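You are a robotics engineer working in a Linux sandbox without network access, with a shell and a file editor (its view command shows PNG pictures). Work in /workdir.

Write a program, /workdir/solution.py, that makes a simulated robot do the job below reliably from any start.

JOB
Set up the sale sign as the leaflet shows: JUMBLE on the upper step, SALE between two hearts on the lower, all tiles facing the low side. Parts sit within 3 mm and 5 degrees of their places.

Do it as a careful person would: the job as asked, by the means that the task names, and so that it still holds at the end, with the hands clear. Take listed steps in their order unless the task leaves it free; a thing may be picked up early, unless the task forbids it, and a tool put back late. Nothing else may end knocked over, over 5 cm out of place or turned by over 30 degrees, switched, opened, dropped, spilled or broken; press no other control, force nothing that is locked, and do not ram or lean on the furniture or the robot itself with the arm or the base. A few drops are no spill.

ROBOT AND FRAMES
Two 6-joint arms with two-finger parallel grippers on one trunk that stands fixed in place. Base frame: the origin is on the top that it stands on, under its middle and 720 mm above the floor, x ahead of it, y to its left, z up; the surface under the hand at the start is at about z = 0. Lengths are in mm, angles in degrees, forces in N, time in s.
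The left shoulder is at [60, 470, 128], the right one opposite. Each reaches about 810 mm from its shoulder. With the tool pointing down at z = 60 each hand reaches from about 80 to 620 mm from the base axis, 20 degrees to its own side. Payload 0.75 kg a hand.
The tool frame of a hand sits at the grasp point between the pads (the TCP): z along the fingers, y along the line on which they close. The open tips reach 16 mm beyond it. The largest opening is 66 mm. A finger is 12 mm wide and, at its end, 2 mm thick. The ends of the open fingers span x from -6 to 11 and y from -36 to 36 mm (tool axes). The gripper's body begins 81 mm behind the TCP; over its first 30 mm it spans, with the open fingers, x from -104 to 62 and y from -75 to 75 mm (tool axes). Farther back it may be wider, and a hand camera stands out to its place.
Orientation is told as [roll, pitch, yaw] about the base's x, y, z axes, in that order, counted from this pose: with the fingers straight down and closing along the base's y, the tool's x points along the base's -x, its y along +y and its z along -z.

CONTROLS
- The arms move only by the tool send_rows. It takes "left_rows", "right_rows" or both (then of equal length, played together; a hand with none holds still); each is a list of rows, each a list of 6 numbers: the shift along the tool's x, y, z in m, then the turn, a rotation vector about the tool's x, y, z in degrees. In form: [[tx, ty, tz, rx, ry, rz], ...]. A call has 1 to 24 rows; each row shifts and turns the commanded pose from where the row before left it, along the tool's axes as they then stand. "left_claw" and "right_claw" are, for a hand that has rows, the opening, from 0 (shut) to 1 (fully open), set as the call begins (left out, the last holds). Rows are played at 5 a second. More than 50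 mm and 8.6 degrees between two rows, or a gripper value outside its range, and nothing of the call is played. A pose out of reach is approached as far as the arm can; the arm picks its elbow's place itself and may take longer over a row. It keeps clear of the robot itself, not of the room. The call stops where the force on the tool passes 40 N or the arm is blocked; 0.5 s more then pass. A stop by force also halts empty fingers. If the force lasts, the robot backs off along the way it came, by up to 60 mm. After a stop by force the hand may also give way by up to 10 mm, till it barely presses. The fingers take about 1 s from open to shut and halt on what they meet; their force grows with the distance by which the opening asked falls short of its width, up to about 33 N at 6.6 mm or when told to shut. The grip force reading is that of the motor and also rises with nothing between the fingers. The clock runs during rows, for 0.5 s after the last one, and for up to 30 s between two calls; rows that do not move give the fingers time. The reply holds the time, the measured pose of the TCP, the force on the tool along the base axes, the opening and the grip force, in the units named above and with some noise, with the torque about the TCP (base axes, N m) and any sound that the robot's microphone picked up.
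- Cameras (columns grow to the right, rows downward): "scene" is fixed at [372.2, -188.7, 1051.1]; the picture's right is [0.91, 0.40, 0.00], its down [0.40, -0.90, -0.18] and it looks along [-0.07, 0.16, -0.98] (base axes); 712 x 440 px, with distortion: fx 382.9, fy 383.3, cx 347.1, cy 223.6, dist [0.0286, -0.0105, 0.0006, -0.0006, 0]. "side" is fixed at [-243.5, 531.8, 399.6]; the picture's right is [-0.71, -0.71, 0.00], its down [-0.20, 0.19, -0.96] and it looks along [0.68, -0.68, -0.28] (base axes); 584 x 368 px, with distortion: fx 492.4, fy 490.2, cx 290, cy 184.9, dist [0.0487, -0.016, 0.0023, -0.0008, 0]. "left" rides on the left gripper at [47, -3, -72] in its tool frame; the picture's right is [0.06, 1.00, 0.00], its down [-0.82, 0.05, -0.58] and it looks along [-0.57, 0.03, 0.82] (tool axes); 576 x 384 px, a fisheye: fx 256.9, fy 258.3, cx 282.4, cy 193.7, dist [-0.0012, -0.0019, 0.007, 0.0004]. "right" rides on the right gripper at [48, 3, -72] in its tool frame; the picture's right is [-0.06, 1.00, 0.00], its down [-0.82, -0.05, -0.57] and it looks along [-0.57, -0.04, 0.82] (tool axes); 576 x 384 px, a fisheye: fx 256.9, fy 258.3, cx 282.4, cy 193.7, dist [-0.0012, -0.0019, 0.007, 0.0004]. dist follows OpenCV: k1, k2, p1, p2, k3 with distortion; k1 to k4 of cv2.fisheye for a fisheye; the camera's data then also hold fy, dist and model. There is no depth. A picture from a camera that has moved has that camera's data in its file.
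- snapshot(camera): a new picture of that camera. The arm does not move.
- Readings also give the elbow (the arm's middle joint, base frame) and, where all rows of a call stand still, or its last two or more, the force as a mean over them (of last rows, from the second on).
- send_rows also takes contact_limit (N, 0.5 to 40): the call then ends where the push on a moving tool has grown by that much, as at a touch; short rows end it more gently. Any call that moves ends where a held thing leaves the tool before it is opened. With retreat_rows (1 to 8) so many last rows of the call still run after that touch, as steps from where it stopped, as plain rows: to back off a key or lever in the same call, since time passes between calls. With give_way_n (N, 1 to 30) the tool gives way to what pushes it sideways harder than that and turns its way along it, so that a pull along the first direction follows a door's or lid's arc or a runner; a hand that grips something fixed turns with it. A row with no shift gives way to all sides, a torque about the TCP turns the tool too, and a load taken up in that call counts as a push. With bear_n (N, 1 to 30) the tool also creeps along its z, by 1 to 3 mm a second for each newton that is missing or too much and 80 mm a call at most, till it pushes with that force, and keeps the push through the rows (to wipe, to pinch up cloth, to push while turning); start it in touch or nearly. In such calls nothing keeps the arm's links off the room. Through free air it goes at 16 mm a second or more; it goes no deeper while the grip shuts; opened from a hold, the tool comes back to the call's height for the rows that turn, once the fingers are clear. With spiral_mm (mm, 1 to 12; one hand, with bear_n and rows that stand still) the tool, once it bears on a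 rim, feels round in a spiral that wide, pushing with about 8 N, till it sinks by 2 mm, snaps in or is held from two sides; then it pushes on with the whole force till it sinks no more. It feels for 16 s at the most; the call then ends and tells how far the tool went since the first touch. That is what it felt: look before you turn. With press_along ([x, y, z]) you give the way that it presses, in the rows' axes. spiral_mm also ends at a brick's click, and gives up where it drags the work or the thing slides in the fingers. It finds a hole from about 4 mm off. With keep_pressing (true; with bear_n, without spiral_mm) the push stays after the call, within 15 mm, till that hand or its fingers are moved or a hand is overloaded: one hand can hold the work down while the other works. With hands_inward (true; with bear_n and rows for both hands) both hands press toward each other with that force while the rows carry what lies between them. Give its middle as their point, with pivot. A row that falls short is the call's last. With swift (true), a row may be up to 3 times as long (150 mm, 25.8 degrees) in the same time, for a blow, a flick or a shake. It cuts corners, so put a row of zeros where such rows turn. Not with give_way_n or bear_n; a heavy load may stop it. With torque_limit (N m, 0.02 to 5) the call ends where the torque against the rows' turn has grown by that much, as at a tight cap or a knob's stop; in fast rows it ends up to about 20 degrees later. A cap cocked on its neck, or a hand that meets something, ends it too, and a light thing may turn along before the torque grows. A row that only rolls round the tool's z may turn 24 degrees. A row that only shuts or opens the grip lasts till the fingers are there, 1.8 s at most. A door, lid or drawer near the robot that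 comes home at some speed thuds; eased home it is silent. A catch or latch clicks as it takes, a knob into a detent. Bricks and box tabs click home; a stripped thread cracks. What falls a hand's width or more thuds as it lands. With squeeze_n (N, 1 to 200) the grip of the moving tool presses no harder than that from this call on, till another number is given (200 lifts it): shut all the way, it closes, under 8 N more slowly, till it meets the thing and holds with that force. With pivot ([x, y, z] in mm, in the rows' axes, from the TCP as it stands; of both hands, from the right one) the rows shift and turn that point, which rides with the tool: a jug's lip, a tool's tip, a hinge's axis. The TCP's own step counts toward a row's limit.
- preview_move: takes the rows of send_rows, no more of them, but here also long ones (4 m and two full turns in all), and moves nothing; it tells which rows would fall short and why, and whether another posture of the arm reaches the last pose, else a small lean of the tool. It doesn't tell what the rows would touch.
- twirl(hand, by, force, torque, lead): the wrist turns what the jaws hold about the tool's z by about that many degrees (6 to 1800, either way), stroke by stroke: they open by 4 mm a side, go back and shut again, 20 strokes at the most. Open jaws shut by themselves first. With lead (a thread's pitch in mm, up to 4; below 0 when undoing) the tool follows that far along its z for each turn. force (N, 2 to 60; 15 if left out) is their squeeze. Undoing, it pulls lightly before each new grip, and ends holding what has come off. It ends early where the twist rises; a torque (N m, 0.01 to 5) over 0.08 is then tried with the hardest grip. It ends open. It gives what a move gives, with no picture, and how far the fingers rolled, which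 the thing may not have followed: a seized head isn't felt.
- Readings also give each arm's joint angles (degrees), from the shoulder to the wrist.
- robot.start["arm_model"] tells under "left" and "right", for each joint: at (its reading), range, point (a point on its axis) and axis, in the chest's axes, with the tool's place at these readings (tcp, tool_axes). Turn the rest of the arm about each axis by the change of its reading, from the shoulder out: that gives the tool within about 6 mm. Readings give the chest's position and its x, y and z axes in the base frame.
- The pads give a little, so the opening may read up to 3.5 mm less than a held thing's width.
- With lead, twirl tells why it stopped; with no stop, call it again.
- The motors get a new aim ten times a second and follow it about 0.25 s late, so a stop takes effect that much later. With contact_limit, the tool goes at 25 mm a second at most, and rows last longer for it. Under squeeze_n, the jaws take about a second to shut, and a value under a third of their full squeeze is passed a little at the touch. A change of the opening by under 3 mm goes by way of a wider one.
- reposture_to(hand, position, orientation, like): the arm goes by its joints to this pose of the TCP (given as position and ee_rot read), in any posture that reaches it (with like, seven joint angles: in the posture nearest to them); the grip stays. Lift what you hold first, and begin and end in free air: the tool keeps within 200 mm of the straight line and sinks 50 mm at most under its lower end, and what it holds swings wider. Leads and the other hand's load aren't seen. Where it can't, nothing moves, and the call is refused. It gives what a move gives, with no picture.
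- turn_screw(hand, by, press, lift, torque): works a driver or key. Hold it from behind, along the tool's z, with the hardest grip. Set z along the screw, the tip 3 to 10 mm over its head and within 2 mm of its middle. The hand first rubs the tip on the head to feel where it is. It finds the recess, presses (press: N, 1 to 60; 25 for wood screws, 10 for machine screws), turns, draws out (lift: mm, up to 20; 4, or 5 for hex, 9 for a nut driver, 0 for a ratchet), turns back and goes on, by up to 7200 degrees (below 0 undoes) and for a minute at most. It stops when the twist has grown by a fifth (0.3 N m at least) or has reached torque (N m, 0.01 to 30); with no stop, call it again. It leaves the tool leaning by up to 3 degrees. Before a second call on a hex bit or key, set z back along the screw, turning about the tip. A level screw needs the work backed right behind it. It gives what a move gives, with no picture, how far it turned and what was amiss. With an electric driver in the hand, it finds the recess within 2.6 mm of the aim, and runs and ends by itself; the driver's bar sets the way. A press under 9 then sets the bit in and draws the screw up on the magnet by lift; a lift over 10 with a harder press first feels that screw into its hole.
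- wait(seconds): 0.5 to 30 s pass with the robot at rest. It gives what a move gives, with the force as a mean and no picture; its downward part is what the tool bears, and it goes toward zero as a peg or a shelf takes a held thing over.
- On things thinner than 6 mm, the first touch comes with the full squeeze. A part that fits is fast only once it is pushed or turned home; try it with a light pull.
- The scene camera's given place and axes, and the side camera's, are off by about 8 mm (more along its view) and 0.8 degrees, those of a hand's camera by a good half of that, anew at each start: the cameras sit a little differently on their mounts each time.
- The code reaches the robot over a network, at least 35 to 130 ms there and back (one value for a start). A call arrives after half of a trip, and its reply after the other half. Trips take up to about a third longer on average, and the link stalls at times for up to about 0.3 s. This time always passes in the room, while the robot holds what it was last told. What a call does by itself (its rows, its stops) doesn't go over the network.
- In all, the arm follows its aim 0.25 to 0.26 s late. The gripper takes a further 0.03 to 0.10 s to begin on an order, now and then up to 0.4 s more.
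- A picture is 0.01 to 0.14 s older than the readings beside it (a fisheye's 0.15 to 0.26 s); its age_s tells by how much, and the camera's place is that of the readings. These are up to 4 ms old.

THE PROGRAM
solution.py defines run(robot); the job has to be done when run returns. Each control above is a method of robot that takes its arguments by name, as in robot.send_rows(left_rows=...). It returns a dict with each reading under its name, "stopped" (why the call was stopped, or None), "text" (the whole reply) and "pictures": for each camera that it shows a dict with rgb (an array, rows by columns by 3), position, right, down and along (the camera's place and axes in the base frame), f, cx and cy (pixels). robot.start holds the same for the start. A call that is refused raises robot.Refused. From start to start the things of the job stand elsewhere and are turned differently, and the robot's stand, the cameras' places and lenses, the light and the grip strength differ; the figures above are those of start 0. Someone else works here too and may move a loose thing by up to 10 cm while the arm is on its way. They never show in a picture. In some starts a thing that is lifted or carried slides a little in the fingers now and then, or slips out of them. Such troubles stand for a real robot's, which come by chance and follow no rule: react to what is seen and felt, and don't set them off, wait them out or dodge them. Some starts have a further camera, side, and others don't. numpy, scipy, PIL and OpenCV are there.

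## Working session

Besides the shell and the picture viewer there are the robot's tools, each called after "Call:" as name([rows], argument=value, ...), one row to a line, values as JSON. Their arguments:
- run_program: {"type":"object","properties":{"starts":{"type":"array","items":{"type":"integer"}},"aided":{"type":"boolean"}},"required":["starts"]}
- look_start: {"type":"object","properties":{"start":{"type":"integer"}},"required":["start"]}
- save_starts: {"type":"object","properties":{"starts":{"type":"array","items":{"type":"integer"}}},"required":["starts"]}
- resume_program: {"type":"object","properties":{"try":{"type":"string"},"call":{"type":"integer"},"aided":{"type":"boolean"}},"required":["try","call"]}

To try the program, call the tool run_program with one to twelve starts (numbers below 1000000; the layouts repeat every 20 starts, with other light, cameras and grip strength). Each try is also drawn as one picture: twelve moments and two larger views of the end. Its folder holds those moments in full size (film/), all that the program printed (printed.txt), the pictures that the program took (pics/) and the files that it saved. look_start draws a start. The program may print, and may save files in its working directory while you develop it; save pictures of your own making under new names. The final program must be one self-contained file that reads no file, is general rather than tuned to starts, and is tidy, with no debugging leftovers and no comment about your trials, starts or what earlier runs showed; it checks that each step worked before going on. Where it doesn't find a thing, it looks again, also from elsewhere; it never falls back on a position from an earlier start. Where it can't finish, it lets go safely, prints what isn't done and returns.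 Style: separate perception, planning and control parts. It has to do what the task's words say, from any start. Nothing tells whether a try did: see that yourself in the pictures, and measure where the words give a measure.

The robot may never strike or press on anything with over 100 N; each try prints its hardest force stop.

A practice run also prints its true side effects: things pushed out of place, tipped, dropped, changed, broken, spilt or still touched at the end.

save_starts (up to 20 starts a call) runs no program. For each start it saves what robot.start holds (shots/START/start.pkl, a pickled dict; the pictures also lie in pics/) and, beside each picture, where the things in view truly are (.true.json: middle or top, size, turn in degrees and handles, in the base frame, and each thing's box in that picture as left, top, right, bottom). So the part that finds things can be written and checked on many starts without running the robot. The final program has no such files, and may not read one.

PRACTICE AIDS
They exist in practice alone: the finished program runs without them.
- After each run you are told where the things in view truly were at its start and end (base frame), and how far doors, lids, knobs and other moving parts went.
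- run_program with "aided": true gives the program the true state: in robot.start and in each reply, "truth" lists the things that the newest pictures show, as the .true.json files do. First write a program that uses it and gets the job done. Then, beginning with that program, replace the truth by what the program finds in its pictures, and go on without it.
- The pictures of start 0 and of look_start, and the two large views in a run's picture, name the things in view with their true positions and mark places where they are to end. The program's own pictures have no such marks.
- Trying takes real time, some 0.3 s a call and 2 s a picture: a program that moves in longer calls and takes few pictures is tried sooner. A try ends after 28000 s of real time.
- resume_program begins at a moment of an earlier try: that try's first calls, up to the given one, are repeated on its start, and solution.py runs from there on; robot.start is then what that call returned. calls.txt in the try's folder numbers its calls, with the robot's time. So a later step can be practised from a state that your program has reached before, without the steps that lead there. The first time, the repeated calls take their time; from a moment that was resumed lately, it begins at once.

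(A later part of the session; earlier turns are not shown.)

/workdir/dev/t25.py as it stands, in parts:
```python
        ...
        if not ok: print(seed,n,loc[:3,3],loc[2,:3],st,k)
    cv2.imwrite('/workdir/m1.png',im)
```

Call:
run_program(starts=[200,201,202,203,204,205,206,207,208,209], aided=false)

```text
start 200: the program ran to its end; ended at 715 s after 457 calls; force stops 0; side effects: none; picture: runs/021_start200/film.png
truly, at the start (base frame, mm): red letter tile middle [475.0, 108.0, 42.0], turned -99.0 degrees; orange letter tile middle [345.0, -415.0, 42.0], turned -88.0 degrees; yellow letter tile middle [308.0, -314.0, 42.0], turned -68.0 degrees; green letter tile middle [430.0, 195.0, 42.0], turned -86.0 degrees; blue letter tile middle [237.0, -319.0, 42.0], turned 16.0 degrees; purple letter tile middle [220.0, 108.0, 42.0], turned -106.0 degrees; heart tile middle [260.0, 195.0, 42.0], turned -108.0 degrees; teal letter tile middle [308.0, 125.0, 42.0], turned 25.0 degrees; pink letter tile middle [430.0, -415.0, 42.0], turned -99.0 degrees; blue letter tile middle [475.0, -328.0, 42.0], turned -100.0 degrees; purple letter tile middle [390.0, 108.0, 42.0], turned -72.0 degrees; heart tile middle [357.0, 207.0, 42.0], turned 136.0 degrees; stepped sign stand middle [318.0, -110.0, 51.0], turned -90.0 degrees; cream job board middle [345.0, -110.0, 6.0], turned -90.0 degrees; brown letter tile middle [390.0, -328.0, 42.0], turned -78.0 degrees; sale sign leaflet middle [646.0, -161.0, 133.0], turned -89.0 degrees
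truly, at the end (base frame, mm): red letter tile middle [345.0, 10.0, 106.0], turned -90.0 degrees; orange letter tile middle [345.0, -38.0, 106.0], turned -90.0 degrees; yellow letter tile middle [345.0, -86.0, 106.0], turned -90.0 degrees; green letter tile middle [345.0, -134.0, 106.0], turned -90.0 degrees; blue letter tile middle [345.0, -182.0, 106.0], turned -90.0 degrees; purple letter tile middle [289.0, -182.0, 56.0], turned -90.0 degrees; heart tile middle [289.0, 10.0, 56.0], turned -90.0 degrees; teal letter tile middle [289.0, -38.0, 56.0], turned -90.0 degrees; pink letter tile middle [289.0, -86.0, 56.0], turned -90.0 degrees; blue letter tile middle [289.0, -134.0, 56.0], turned -90.0 degrees; purple letter tile middle [345.0, -230.0, 106.0], turned -90.0 degrees; heart tile middle [289.0, -230.0, 56.0], turned -90.0 degrees; grey letter tile middle [260.0, -415.0, 42.0], turned -91.0 degrees; brown letter tile middle [390.0, -328.0, 42.0], turned -78.0 degrees; stepped sign stand middle [317.0, -110.0, 51.0], turned -90.0 degrees; cream job board middle [345.0, -110.0, 6.0], turned -90.0 degrees
The sign is set up.

start 201: the program ran to its end; ended at 692 s after 464 calls; force stops 0; side effects: none; picture: runs/021_start201/film.png
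truly, at the start (base frame, mm): red letter tile middle [488.0, 119.0, 42.0], turned 79.0 degrees; orange letter tile middle [345.0, -415.0, 42.0], turned -88.0 degrees; yellow letter tile middle [313.0, -345.0, 42.0], turned -178.0 degrees; green letter tile middle [430.0, 195.0, 42.0], turned -86.0 degrees; blue letter tile middle [220.0, -328.0, 42.0], turned -85.0 degrees; purple letter tile middle [220.0, 108.0, 42.0], turned -106.0 degrees; heart tile middle [260.0, 195.0, 42.0], turned -108.0 degrees; teal letter tile middle [305.0, 108.0, 42.0], turned -78.0 degrees; pink letter tile middle [430.0, -415.0, 42.0], turned -99.0 degrees; blue letter tile middle [475.0, -328.0, 42.0], turned -100.0 degrees; purple letter tile middle [371.0, 106.0, 42.0], turned -172.0 degrees; heart tile middle [345.0, 195.0, 42.0], turned -91.0 degrees; stepped sign stand middle [317.0, -110.0, 51.0], turned -90.0 degrees; cream job board middle [345.0, -110.0, 6.0], turned -90.0 degrees; brown letter tile middle [390.0, -328.0, 42.0], turned -78.0 degrees; sale sign leaflet middle [648.0, -93.0, 133.0], turned -92.0 degrees
truly, at the end (base frame, mm): red letter tile middle [345.0, 10.0, 106.0], turned -90.0 degrees; orange letter tile middle [345.0, -39.0, 106.0], turned -90.0 degrees; yellow letter tile middle [345.0, -86.0, 106.0], turned -90.0 degrees; green letter tile middle [345.0, -134.0, 106.0], turned -90.0 degrees; blue letter tile middle [345.0, -182.0, 106.0], turned -90.0 degrees; purple letter tile middle [289.0, -182.0, 56.0], turned -90.0 degrees; heart tile middle [289.0, -230.0, 56.0], turned -90.0 degrees; teal letter tile middle [288.0, -39.0, 56.0], turned -90.0 degrees; pink letter tile middle [288.0, -87.0, 56.0], turned -90.0 degrees; blue letter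 tile middle [289.0, -135.0, 56.0], turned -90.0 degrees; purple letter tile middle [345.0, -230.0, 106.0], turned -90.0 degrees; heart tile middle [288.0, 9.0, 56.0], turned -90.0 degrees; grey letter tile middle [260.0, -415.0, 42.0], turned -91.0 degrees; brown letter tile middle [390.0, -328.0, 42.0], turned -78.0 degrees; stepped sign stand middle [317.0, -110.0, 51.0], turned -90.0 degrees; cream job board middle [345.0, -110.0, 6.0], turned -90.0 degrees
Mishap: things have changed round the white tile
The sign is set up.

start 202: the program ran to its end; ended at 685 s after 444 calls; force stops 0; side effects: none; picture: runs/021_start202/film.png
truly, at the start (base frame, mm): red letter tile middle [525.0, 58.0, 42.0], turned -99.0 degrees; orange letter tile middle [395.0, -465.0, 42.0], turned -88.0 degrees; yellow letter tile middle [347.0, -364.0, 42.0], turned 110.0 degrees; green letter tile middle [480.0, 145.0, 42.0], turned -86.0 degrees; blue letter tile middle [270.0, -378.0, 42.0], turned -85.0 degrees; purple letter tile middle [270.0, 58.0, 42.0], turned -106.0 degrees; heart tile middle [310.0, 145.0, 42.0], turned -108.0 degrees; teal letter tile middle [355.0, 58.0, 42.0], turned -78.0 degrees; pink letter tile middle [480.0, -465.0, 42.0], turned -99.0 degrees; blue letter tile middle [525.0, -378.0, 42.0], turned -100.0 degrees; purple letter tile middle [440.0, 58.0, 42.0], turned -72.0 degrees; heart tile middle [395.0, 145.0, 42.0], turned -91.0 degrees; stepped sign stand middle [367.0, -160.0, 51.0], turned -90.0 degrees; cream job board middle [395.0, -160.0, 6.0], turned -90.0 degrees; brown letter tile middle [440.0, -378.0, 42.0], turned -78.0 degrees; grey letter tile middle [310.0, -465.0, 42.0], turned -91.0 degrees
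truly, at the end (base frame, mm): red letter tile middle [395.0, -40.0, 106.0], turned -90.0 degrees; orange letter tile middle [395.0, -88.0, 106.0], turned -90.0 degrees; yellow letter tile middle [395.0, -136.0, 106.0], turned -90.0 degrees; green letter tile middle [395.0, -185.0, 106.0], turned -90.0 degrees; blue letter tile middle [395.0, -232.0, 106.0], turned -90.0 degrees; purple letter tile middle [339.0, -232.0, 56.0], turned -90.0 degrees; heart tile middle [339.0, -280.0, 56.0], turned -90.0 degrees; teal letter tile middle [339.0, -88.0, 56.0], turned -90.0 degrees; pink letter tile middle [339.0, -136.0, 56.0], turned -90.0 degrees; blue letter tile middle [339.0, -185.0, 56.0], turned -90.0 degrees; purple letter tile middle [395.0, -280.0, 106.0], turned -90.0 degrees; heart tile middle [339.0, -40.0, 56.0], turned -90.0 degrees; grey letter tile middle [310.0, -465.0, 42.0], turned -91.0 degrees; brown letter tile middle [440.0, -378.0, 42.0], turned -78.0 degrees; stepped sign stand middle [367.0, -160.0, 51.0], turned -90.0 degrees; cream job board middle [395.0, -160.0, 6.0], turned -90.0 degrees
The sign is set up.

start 203: the program ran to its end; ended at 670 s after 446 calls; force stops 0; side effects: none; picture: runs/021_start203/film.png
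truly, at the start (base frame, mm): red letter tile middle [525.0, 108.0, 42.0], turned -99.0 degrees; orange letter tile middle [401.0, -397.0, 42.0], turned 102.0 degrees; yellow letter tile middle [355.0, -328.0, 42.0], turned -95.0 degrees; green letter tile middle [498.0, 199.0, 42.0], turned 15.0 degrees; blue letter tile middle [270.0, -328.0, 42.0], turned -85.0 degrees; purple letter tile middle [270.0, 108.0, 42.0], turned -106.0 degrees; heart tile middle [310.0, 195.0, 42.0], turned -108.0 degrees; teal letter tile middle [355.0, 108.0, 42.0], turned -78.0 degrees; pink letter tile middle [467.0, -416.0, 42.0], turned -36.0 degrees; blue letter tile middle [525.0, -328.0, 42.0], turned -100.0 degrees; purple letter tile middle [440.0, 108.0, 42.0], turned -72.0 degrees; heart tile middle [395.0, 195.0, 42.0], turned -91.0 degrees; stepped sign stand middle [367.0, -110.0, 51.0], turned -90.0 degrees; cream job board middle [395.0, -110.0, 6.0], turned -90.0 degrees; brown letter tile middle [440.0, -328.0, 42.0], turned -78.0 degrees; grey letter tile middle [310.0, -415.0, 42.0], turned -91.0 degrees
truly, at the end (base frame, mm): red letter tile middle [395.0, 10.0, 106.0], turned -90.0 degrees; orange letter tile middle [395.0, -38.0, 106.0], turned -90.0 degrees; yellow letter tile middle [395.0, -87.0, 106.0], turned -90.0 degrees; green letter tile middle [395.0, -134.0, 106.0], turned -90.0 degrees; blue letter tile middle [395.0, -182.0, 106.0], turned -90.0 degrees; purple letter tile middle [339.0, -182.0, 56.0], turned -90.0 degrees; heart tile middle [339.0, -230.0, 56.0], turned -90.0 degrees; teal letter tile middle [339.0, -38.0, 56.0], turned -90.0 degrees; pink letter tile middle [339.0, -86.0, 56.0], turned -90.0 degrees; blue letter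 tile middle [339.0, -134.0, 56.0], turned -90.0 degrees; purple letter tile middle [395.0, -230.0, 106.0], turned -90.0 degrees; heart tile middle [339.0, 10.0, 56.0], turned -90.0 degrees; grey letter tile middle [310.0, -415.0, 42.0], turned -91.0 degrees; brown letter tile middle [440.0, -328.0, 42.0], turned -78.0 degrees; stepped sign stand middle [367.0, -110.0, 51.0], turned -90.0 degrees; cream job board middle [395.0, -110.0, 6.0], turned -90.0 degrees
The sign is set up.

start 204: the program ran to its end; ended at 694 s after 472 calls; force stops 0; side effects: none; picture: runs/021_start204/film.png
truly, at the start (base frame, mm): red letter tile middle [525.0, 108.0, 42.0], turned -99.0 degrees; orange letter tile middle [413.0, -419.0, 42.0], turned 87.0 degrees; yellow letter tile middle [368.0, -313.0, 42.0], turned -3.0 degrees; green letter tile middle [480.0, 195.0, 42.0], turned -86.0 degrees; blue letter tile middle [275.0, -313.0, 42.0], turned 152.0 degrees; purple letter tile middle [270.0, 108.0, 42.0], turned -106.0 degrees; heart tile middle [310.0, 195.0, 42.0], turned -108.0 degrees; teal letter tile middle [355.0, 108.0, 42.0], turned -78.0 degrees; pink letter tile middle [480.0, -415.0, 42.0], turned -99.0 degrees; blue letter tile middle [513.0, -316.0, 42.0], turned -36.0 degrees; purple letter tile middle [440.0, 108.0, 42.0], turned -72.0 degrees; heart tile middle [385.0, 214.0, 42.0], turned 74.0 degrees; stepped sign stand middle [367.0, -110.0, 51.0], turned -90.0 degrees; cream job board middle [395.0, -110.0, 6.0], turned -90.0 degrees; brown letter tile middle [440.0, -328.0, 42.0], turned -78.0 degrees; grey letter tile middle [310.0, -415.0, 42.0], turned -91.0 degrees
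truly, at the end (base frame, mm): red letter tile middle [395.0, 10.0, 106.0], turned -90.0 degrees; orange letter tile middle [395.0, -38.0, 106.0], turned -90.0 degrees; yellow letter tile middle [395.0, -86.0, 106.0], turned -89.0 degrees; green letter tile middle [395.0, -134.0, 106.0], turned -90.0 degrees; blue letter tile middle [395.0, -182.0, 106.0], turned -89.0 degrees; purple letter tile middle [339.0, -182.0, 56.0], turned -90.0 degrees; heart tile middle [339.0, 10.0, 56.0], turned -90.0 degrees; teal letter tile middle [339.0, -38.0, 56.0], turned -89.0 degrees; pink letter tile middle [339.0, -86.0, 56.0], turned -90.0 degrees; blue letter tile middle [339.0, -134.0, 56.0], turned -90.0 degrees; purple letter tile middle [395.0, -230.0, 106.0], turned -90.0 degrees; heart tile middle [339.0, -230.0, 56.0], turned -90.0 degrees; grey letter tile middle [310.0, -415.0, 42.0], turned -91.0 degrees; brown letter tile middle [440.0, -328.0, 42.0], turned -78.0 degrees; stepped sign stand middle [367.0, -110.0, 51.0], turned -90.0 degrees; cream job board middle [395.0, -110.0, 6.0], turned -90.0 degrees
The sign is set up.

start 205: the program ran to its end; ended at 676 s after 455 calls; force stops 0; side effects: none; picture: runs/021_start205/film.png
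truly, at the start (base frame, mm): red letter tile middle [525.0, 108.0, 42.0], turned -99.0 degrees; orange letter tile middle [395.0, -415.0, 42.0], turned -88.0 degrees; yellow letter tile middle [370.0, -345.0, 42.0], turned 44.0 degrees; green letter tile middle [480.0, 195.0, 42.0], turned -86.0 degrees; blue letter tile middle [270.0, -328.0, 42.0], turned -85.0 degrees; purple letter tile middle [270.0, 108.0, 42.0], turned -106.0 degrees; heart tile middle [310.0, 195.0, 42.0], turned -108.0 degrees; teal letter tile middle [368.0, 123.0, 42.0], turned -116.0 degrees; pink letter tile middle [480.0, -415.0, 42.0], turned -99.0 degrees; blue letter tile middle [525.0, -328.0, 42.0], turned -100.0 degrees; purple letter tile middle [440.0, 108.0, 42.0], turned -72.0 degrees; heart tile middle [395.0, 195.0, 42.0], turned -91.0 degrees; stepped sign stand middle [367.0, -110.0, 51.0], turned -90.0 degrees; cream job board middle [395.0, -110.0, 6.0], turned -90.0 degrees; brown letter tile middle [440.0, -328.0, 42.0], turned -78.0 degrees; grey letter tile middle [310.0, -415.0, 42.0], turned -91.0 degrees
truly, at the end (base frame, mm): red letter tile middle [395.0, 10.0, 106.0], turned -90.0 degrees; orange letter tile middle [395.0, -39.0, 106.0], turned -90.0 degrees; yellow letter tile middle [395.0, -86.0, 106.0], turned -90.0 degrees; green letter tile middle [395.0, -134.0, 106.0], turned -90.0 degrees; blue letter tile middle [395.0, -183.0, 106.0], turned -90.0 degrees; purple letter tile middle [339.0, -182.0, 56.0], turned -90.0 degrees; heart tile middle [339.0, -230.0, 56.0], turned -90.0 degrees; teal letter tile middle [339.0, -39.0, 56.0], turned -90.0 degrees; pink letter tile middle [339.0, -86.0, 56.0], turned -90.0 degrees; blue letter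 tile middle [339.0, -134.0, 56.0], turned -90.0 degrees; purple letter tile middle [395.0, -230.0, 106.0], turned -90.0 degrees; heart tile middle [339.0, 10.0, 56.0], turned -90.0 degrees; grey letter tile middle [310.0, -415.0, 42.0], turned -91.0 degrees; brown letter tile middle [440.0, -328.0, 42.0], turned -78.0 degrees; stepped sign stand middle [367.0, -110.0, 51.0], turned -90.0 degrees; cream job board middle [395.0, -110.0, 6.0], turned -90.0 degrees
The sign is set up.

start 206: the program ran to its end; ended at 667 s after 448 calls; force stops 0; side effects: none; picture: runs/021_start206/film.png
truly, at the start (base frame, mm): red letter tile middle [535.0, 104.0, 42.0], turned -67.0 degrees; orange letter tile middle [410.0, -413.0, 42.0], turned 57.0 degrees; yellow letter tile middle [355.0, -328.0, 42.0], turned -95.0 degrees; green letter tile middle [480.0, 195.0, 42.0], turned -86.0 degrees; blue letter tile middle [280.0, -346.0, 42.0], turned -39.0 degrees; purple letter tile middle [270.0, 108.0, 42.0], turned -106.0 degrees; heart tile middle [326.0, 194.0, 42.0], turned -70.0 degrees; teal letter tile middle [355.0, 108.0, 42.0], turned -78.0 degrees; pink letter tile middle [480.0, -415.0, 42.0], turned -99.0 degrees; blue letter tile middle [525.0, -328.0, 42.0], turned -100.0 degrees; purple letter tile middle [440.0, 108.0, 42.0], turned -72.0 degrees; heart tile middle [395.0, 195.0, 42.0], turned -91.0 degrees; stepped sign stand middle [367.0, -110.0, 51.0], turned -90.0 degrees; cream job board middle [395.0, -110.0, 6.0], turned -90.0 degrees; brown letter tile middle [440.0, -328.0, 42.0], turned -78.0 degrees; grey letter tile middle [310.0, -415.0, 42.0], turned -91.0 degrees
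truly, at the end (base frame, mm): red letter tile middle [395.0, 10.0, 106.0], turned -90.0 degrees; orange letter tile middle [395.0, -38.0, 106.0], turned -90.0 degrees; yellow letter tile middle [395.0, -86.0, 106.0], turned -90.0 degrees; green letter tile middle [395.0, -134.0, 106.0], turned -90.0 degrees; blue letter tile middle [395.0, -182.0, 106.0], turned -90.0 degrees; purple letter tile middle [339.0, -183.0, 56.0], turned -90.0 degrees; heart tile middle [339.0, 10.0, 56.0], turned -90.0 degrees; teal letter tile middle [339.0, -38.0, 56.0], turned -90.0 degrees; pink letter tile middle [339.0, -86.0, 56.0], turned -90.0 degrees; blue letter tile middle [339.0, -134.0, 56.0], turned -90.0 degrees; purple letter tile middle [395.0, -230.0, 106.0], turned -90.0 degrees; heart tile middle [339.0, -230.0, 56.0], turned -90.0 degrees; grey letter tile middle [310.0, -415.0, 42.0], turned -91.0 degrees; brown letter tile middle [440.0, -328.0, 42.0], turned -78.0 degrees; stepped sign stand middle [367.0, -110.0, 51.0], turned -90.0 degrees; cream job board middle [395.0, -110.0, 6.0], turned -90.0 degrees
The sign is set up.

start 207: the program ran to its end; ended at 680 s after 452 calls; force stops 0; side effects: none; picture: runs/021_start207/film.png
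truly, at the start (base frame, mm): red letter tile middle [507.0, 96.0, 42.0], turned -152.0 degrees; orange letter tile middle [395.0, -415.0, 42.0], turned -88.0 degrees; yellow letter tile middle [355.0, -328.0, 42.0], turned -95.0 degrees; green letter tile middle [464.0, 181.0, 42.0], turned 55.0 degrees; blue letter tile middle [270.0, -328.0, 42.0], turned -85.0 degrees; purple letter tile middle [270.0, 108.0, 42.0], turned -106.0 degrees; heart tile middle [310.0, 195.0, 42.0], turned -108.0 degrees; teal letter tile middle [355.0, 108.0, 42.0], turned -78.0 degrees; pink letter tile middle [480.0, -415.0, 42.0], turned -99.0 degrees; blue letter tile middle [505.0, -319.0, 42.0], turned 84.0 degrees; purple letter tile middle [440.0, 108.0, 42.0], turned -72.0 degrees; heart tile middle [395.0, 195.0, 42.0], turned -91.0 degrees; stepped sign stand middle [367.0, -110.0, 51.0], turned -90.0 degrees; cream job board middle [395.0, -110.0, 6.0], turned -90.0 degrees; brown letter tile middle [440.0, -328.0, 42.0], turned -78.0 degrees; grey letter tile middle [310.0, -415.0, 42.0], turned -91.0 degrees
truly, at the end (base frame, mm): red letter tile middle [395.0, 10.0, 106.0], turned -90.0 degrees; orange letter tile middle [395.0, -38.0, 106.0], turned -90.0 degrees; yellow letter tile middle [395.0, -86.0, 106.0], turned -90.0 degrees; green letter tile middle [395.0, -134.0, 106.0], turned -90.0 degrees; blue letter tile middle [395.0, -182.0, 106.0], turned -90.0 degrees; purple letter tile middle [339.0, -182.0, 56.0], turned -90.0 degrees; heart tile middle [339.0, -230.0, 56.0], turned -90.0 degrees; teal letter tile middle [339.0, -39.0, 56.0], turned -90.0 degrees; pink letter tile middle [339.0, -87.0, 56.0], turned -90.0 degrees; blue letter tile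 middle [339.0, -134.0, 56.0], turned -90.0 degrees; purple letter tile middle [395.0, -230.0, 106.0], turned -90.0 degrees; heart tile middle [339.0, 9.0, 56.0], turned -90.0 degrees; grey letter tile middle [310.0, -415.0, 42.0], turned -91.0 degrees; brown letter tile middle [440.0, -328.0, 42.0], turned -78.0 degrees; stepped sign stand middle [367.0, -111.0, 51.0], turned -90.0 degrees; cream job board middle [395.0, -110.0, 6.0], turned -90.0 degrees
The sign is set up.

start 208: the program ran to its end; ended at 714 s after 472 calls; force stops 0; side effects: none; picture: runs/021_start208/film.png
truly, at the start (base frame, mm): red letter tile middle [525.0, 108.0, 42.0], turned -99.0 degrees; orange letter tile middle [395.0, -415.0, 42.0], turned -88.0 degrees; yellow letter tile middle [355.0, -328.0, 42.0], turned -95.0 degrees; green letter tile middle [480.0, 195.0, 42.0], turned -86.0 degrees; blue letter tile middle [270.0, -328.0, 42.0], turned -85.0 degrees; purple letter tile middle [270.0, 108.0, 42.0], turned -106.0 degrees; heart tile middle [310.0, 195.0, 42.0], turned -108.0 degrees; teal letter tile middle [373.0, 124.0, 42.0], turned 17.0 degrees; pink letter tile middle [480.0, -415.0, 42.0], turned -99.0 degrees; blue letter tile middle [545.0, -312.0, 42.0], turned 66.0 degrees; purple letter tile middle [440.0, 108.0, 42.0], turned -72.0 degrees; heart tile middle [395.0, 195.0, 42.0], turned -91.0 degrees; stepped sign stand middle [367.0, -110.0, 51.0], turned -90.0 degrees; cream job board middle [395.0, -110.0, 6.0], turned -90.0 degrees; brown letter tile middle [440.0, -328.0, 42.0], turned -78.0 degrees; grey letter tile middle [310.0, -415.0, 42.0], turned -91.0 degrees
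truly, at the end (base frame, mm): red letter tile middle [395.0, 10.0, 106.0], turned -90.0 degrees; orange letter tile middle [395.0, -38.0, 106.0], turned -90.0 degrees; yellow letter tile middle [395.0, -86.0, 106.0], turned -90.0 degrees; green letter tile middle [395.0, -134.0, 106.0], turned -90.0 degrees; blue letter tile middle [395.0, -182.0, 106.0], turned -89.0 degrees; purple letter tile middle [339.0, -182.0, 56.0], turned -90.0 degrees; heart tile middle [339.0, -230.0, 56.0], turned -90.0 degrees; teal letter tile middle [339.0, -38.0, 56.0], turned -90.0 degrees; pink letter tile middle [339.0, -86.0, 56.0], turned -90.0 degrees; blue letter tile middle [339.0, -134.0, 56.0], turned -90.0 degrees; purple letter tile middle [395.0, -230.0, 106.0], turned -90.0 degrees; heart tile middle [339.0, 10.0, 56.0], turned -90.0 degrees; grey letter tile middle [310.0, -415.0, 42.0], turned -91.0 degrees; brown letter tile middle [440.0, -328.0, 42.0], turned -78.0 degrees; stepped sign stand middle [367.0, -110.0, 51.0], turned -90.0 degrees; cream job board middle [395.0, -110.0, 6.0], turned -90.0 degrees
Mishap: things have changed round the white tile
The sign is set up.

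start 209: the program ran to its end; ended at 707 s after 481 calls; force stops 0; side effects: none; picture: runs/021_start209/film.png
truly, at the start (base frame, mm): red letter tile middle [525.0, 58.0, 42.0], turned -99.0 degrees; orange letter tile middle [395.0, -465.0, 42.0], turned -88.0 degrees; yellow letter tile middle [355.0, -378.0, 42.0], turned -95.0 degrees; green letter tile middle [480.0, 145.0, 42.0], turned -86.0 degrees; blue letter tile middle [270.0, -378.0, 42.0], turned -85.0 degrees; purple letter tile middle [252.0, 72.0, 42.0], turned 150.0 degrees; heart tile middle [310.0, 145.0, 42.0], turned -108.0 degrees; teal letter tile middle [345.0, 66.0, 42.0], turned 29.0 degrees; pink letter tile middle [477.0, -450.0, 42.0], turned 75.0 degrees; blue letter tile middle [525.0, -378.0, 42.0], turned -100.0 degrees; purple letter tile middle [422.0, 52.0, 42.0], turned -41.0 degrees; heart tile middle [395.0, 145.0, 42.0], turned -91.0 degrees; stepped sign stand middle [367.0, -160.0, 51.0], turned -90.0 degrees; cream job board middle [395.0, -160.0, 6.0], turned -90.0 degrees; brown letter tile middle [440.0, -378.0, 42.0], turned -78.0 degrees; grey letter tile middle [310.0, -465.0, 42.0], turned -91.0 degrees
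truly, at the end (base frame, mm): red letter tile middle [395.0, -40.0, 106.0], turned -90.0 degrees; orange letter tile middle [395.0, -89.0, 106.0], turned -90.0 degrees; yellow letter tile middle [395.0, -137.0, 106.0], turned -90.0 degrees; green letter tile middle [395.0, -185.0, 106.0], turned -90.0 degrees; blue letter tile middle [395.0, -233.0, 106.0], turned -90.0 degrees; purple letter tile middle [339.0, -232.0, 56.0], turned -90.0 degrees; heart tile middle [339.0, -280.0, 56.0], turned -90.0 degrees; teal letter tile middle [339.0, -88.0, 56.0], turned -90.0 degrees; pink letter tile middle [339.0, -137.0, 56.0], turned -90.0 degrees; blue letter tile middle [338.0, -185.0, 56.0], turned -90.0 degrees; purple letter tile middle [395.0, -280.0, 106.0], turned -90.0 degrees; heart tile middle [339.0, -41.0, 56.0], turned -90.0 degrees; grey letter tile middle [310.0, -465.0, 42.0], turned -91.0 degrees; brown letter tile middle [440.0, -378.0, 42.0], turned -78.0 degrees; stepped sign stand middle [367.0, -160.0, 51.0], turned -90.0 degrees; cream job board middle [395.0, -160.0, 6.0], turned -90.0 degrees
The sign is set up.
```

```bash
cd /workdir && cp solution.py dev/solution_021.py && rm -rf dev/src_021 && cp -r src dev/src_021 && cmp solution.py dev/lib.py; ls runs/021_start208 runs/021_start208/film; cat runs/021_start208/printed.txt; ls runs/021_start208/pics | wc -l; head -5 runs/021_start208/calls.txt | cut -c1-200
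```

```text
runs/021_start208:
calls.txt
film
film.png
pics
printed.txt
solution.py

runs/021_start208/film:
00_0s.png
01_38s.png
02_63s.png
03_97s.png
04_122s.png
05_177s.png
06_222s.png
07_311s.png
08_383s.png
09_531s.png
10_624s.png
11_714s.png
Mishap: things have changed round the white tile
The sign is set up.
162
1 1.3 s wait
2 1.4 s snapshot
3 3.5 s wait
4 3.6 s snapshot
5 5.0 s wait
```

View /workdir/runs/021_start208/film.png

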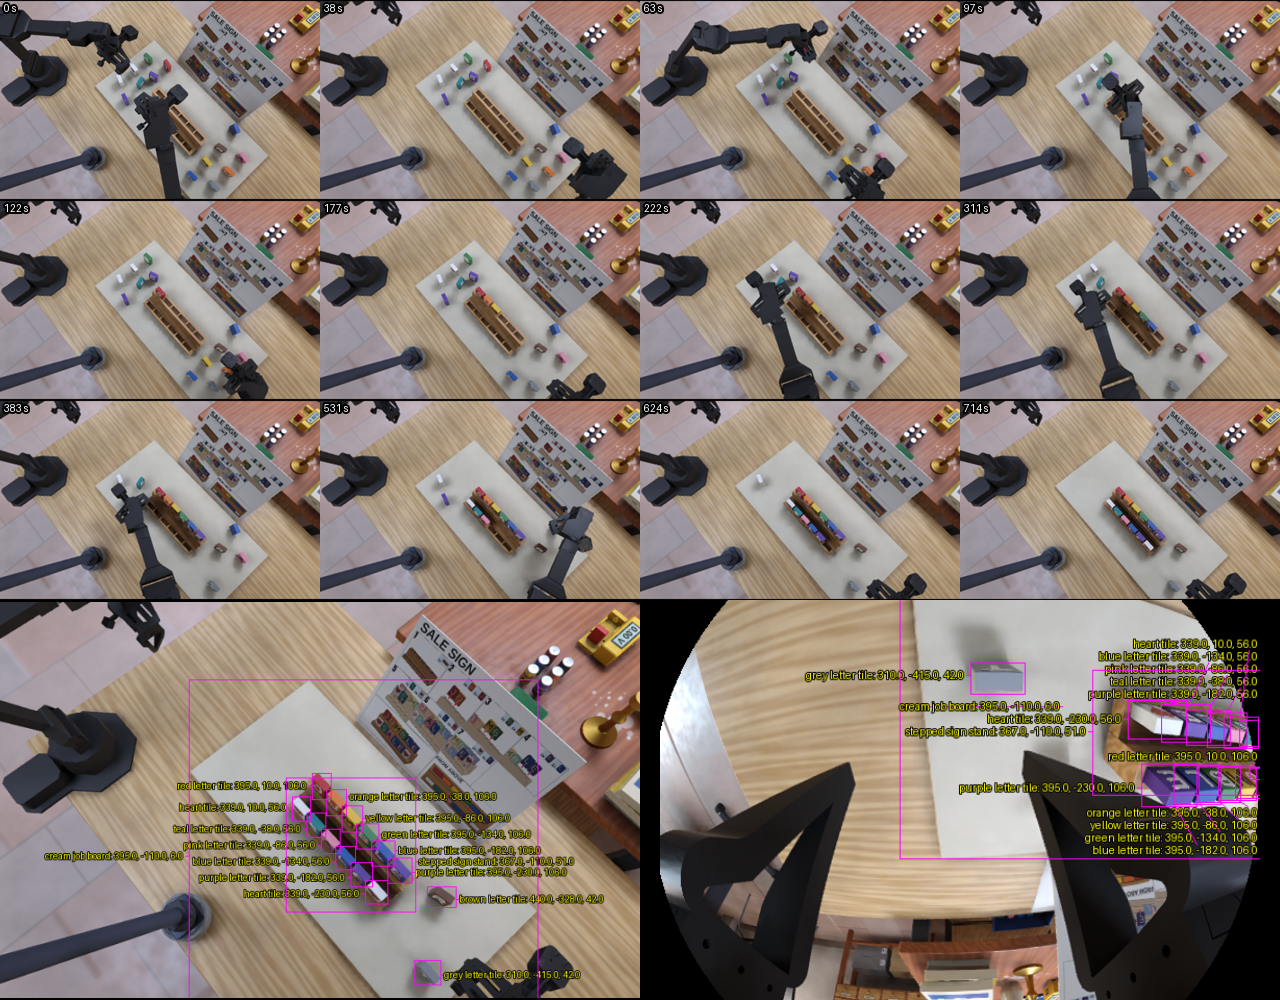

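```bash
cd /workdir && cat > dev/ends.py <<'E'
"""ends.py RUN : the middle inspection picture of each try, turned upright"""
import sys,glob,cv2,numpy as np
ims=[]
for d in sorted(glob.glob(f'/workdir/runs/{sys.argv[1]}_start*')):
    fs=sorted(glob.glob(d+'/pics/*.png'),key=lambda f:int(f.split('/')[-1].split('_')[0]))
    im=cv2.imread(fs[-2])[::-1,::-1][60:,40:-40].copy(); cv2.putText(im,d.split('_')[-1],(5,20),0,.6,(0,255,255),2); ims.append(im)
ims+=[np.zeros_like(ims[0])]*(-len(ims)%4)
cv2.imwrite('/workdir/m1.png',np.vstack([np.hstack(ims[i:i+4]) for i in range(0,len(ims),4)]))
E
python dev/ends.py 021
```

```text
(no output)
```

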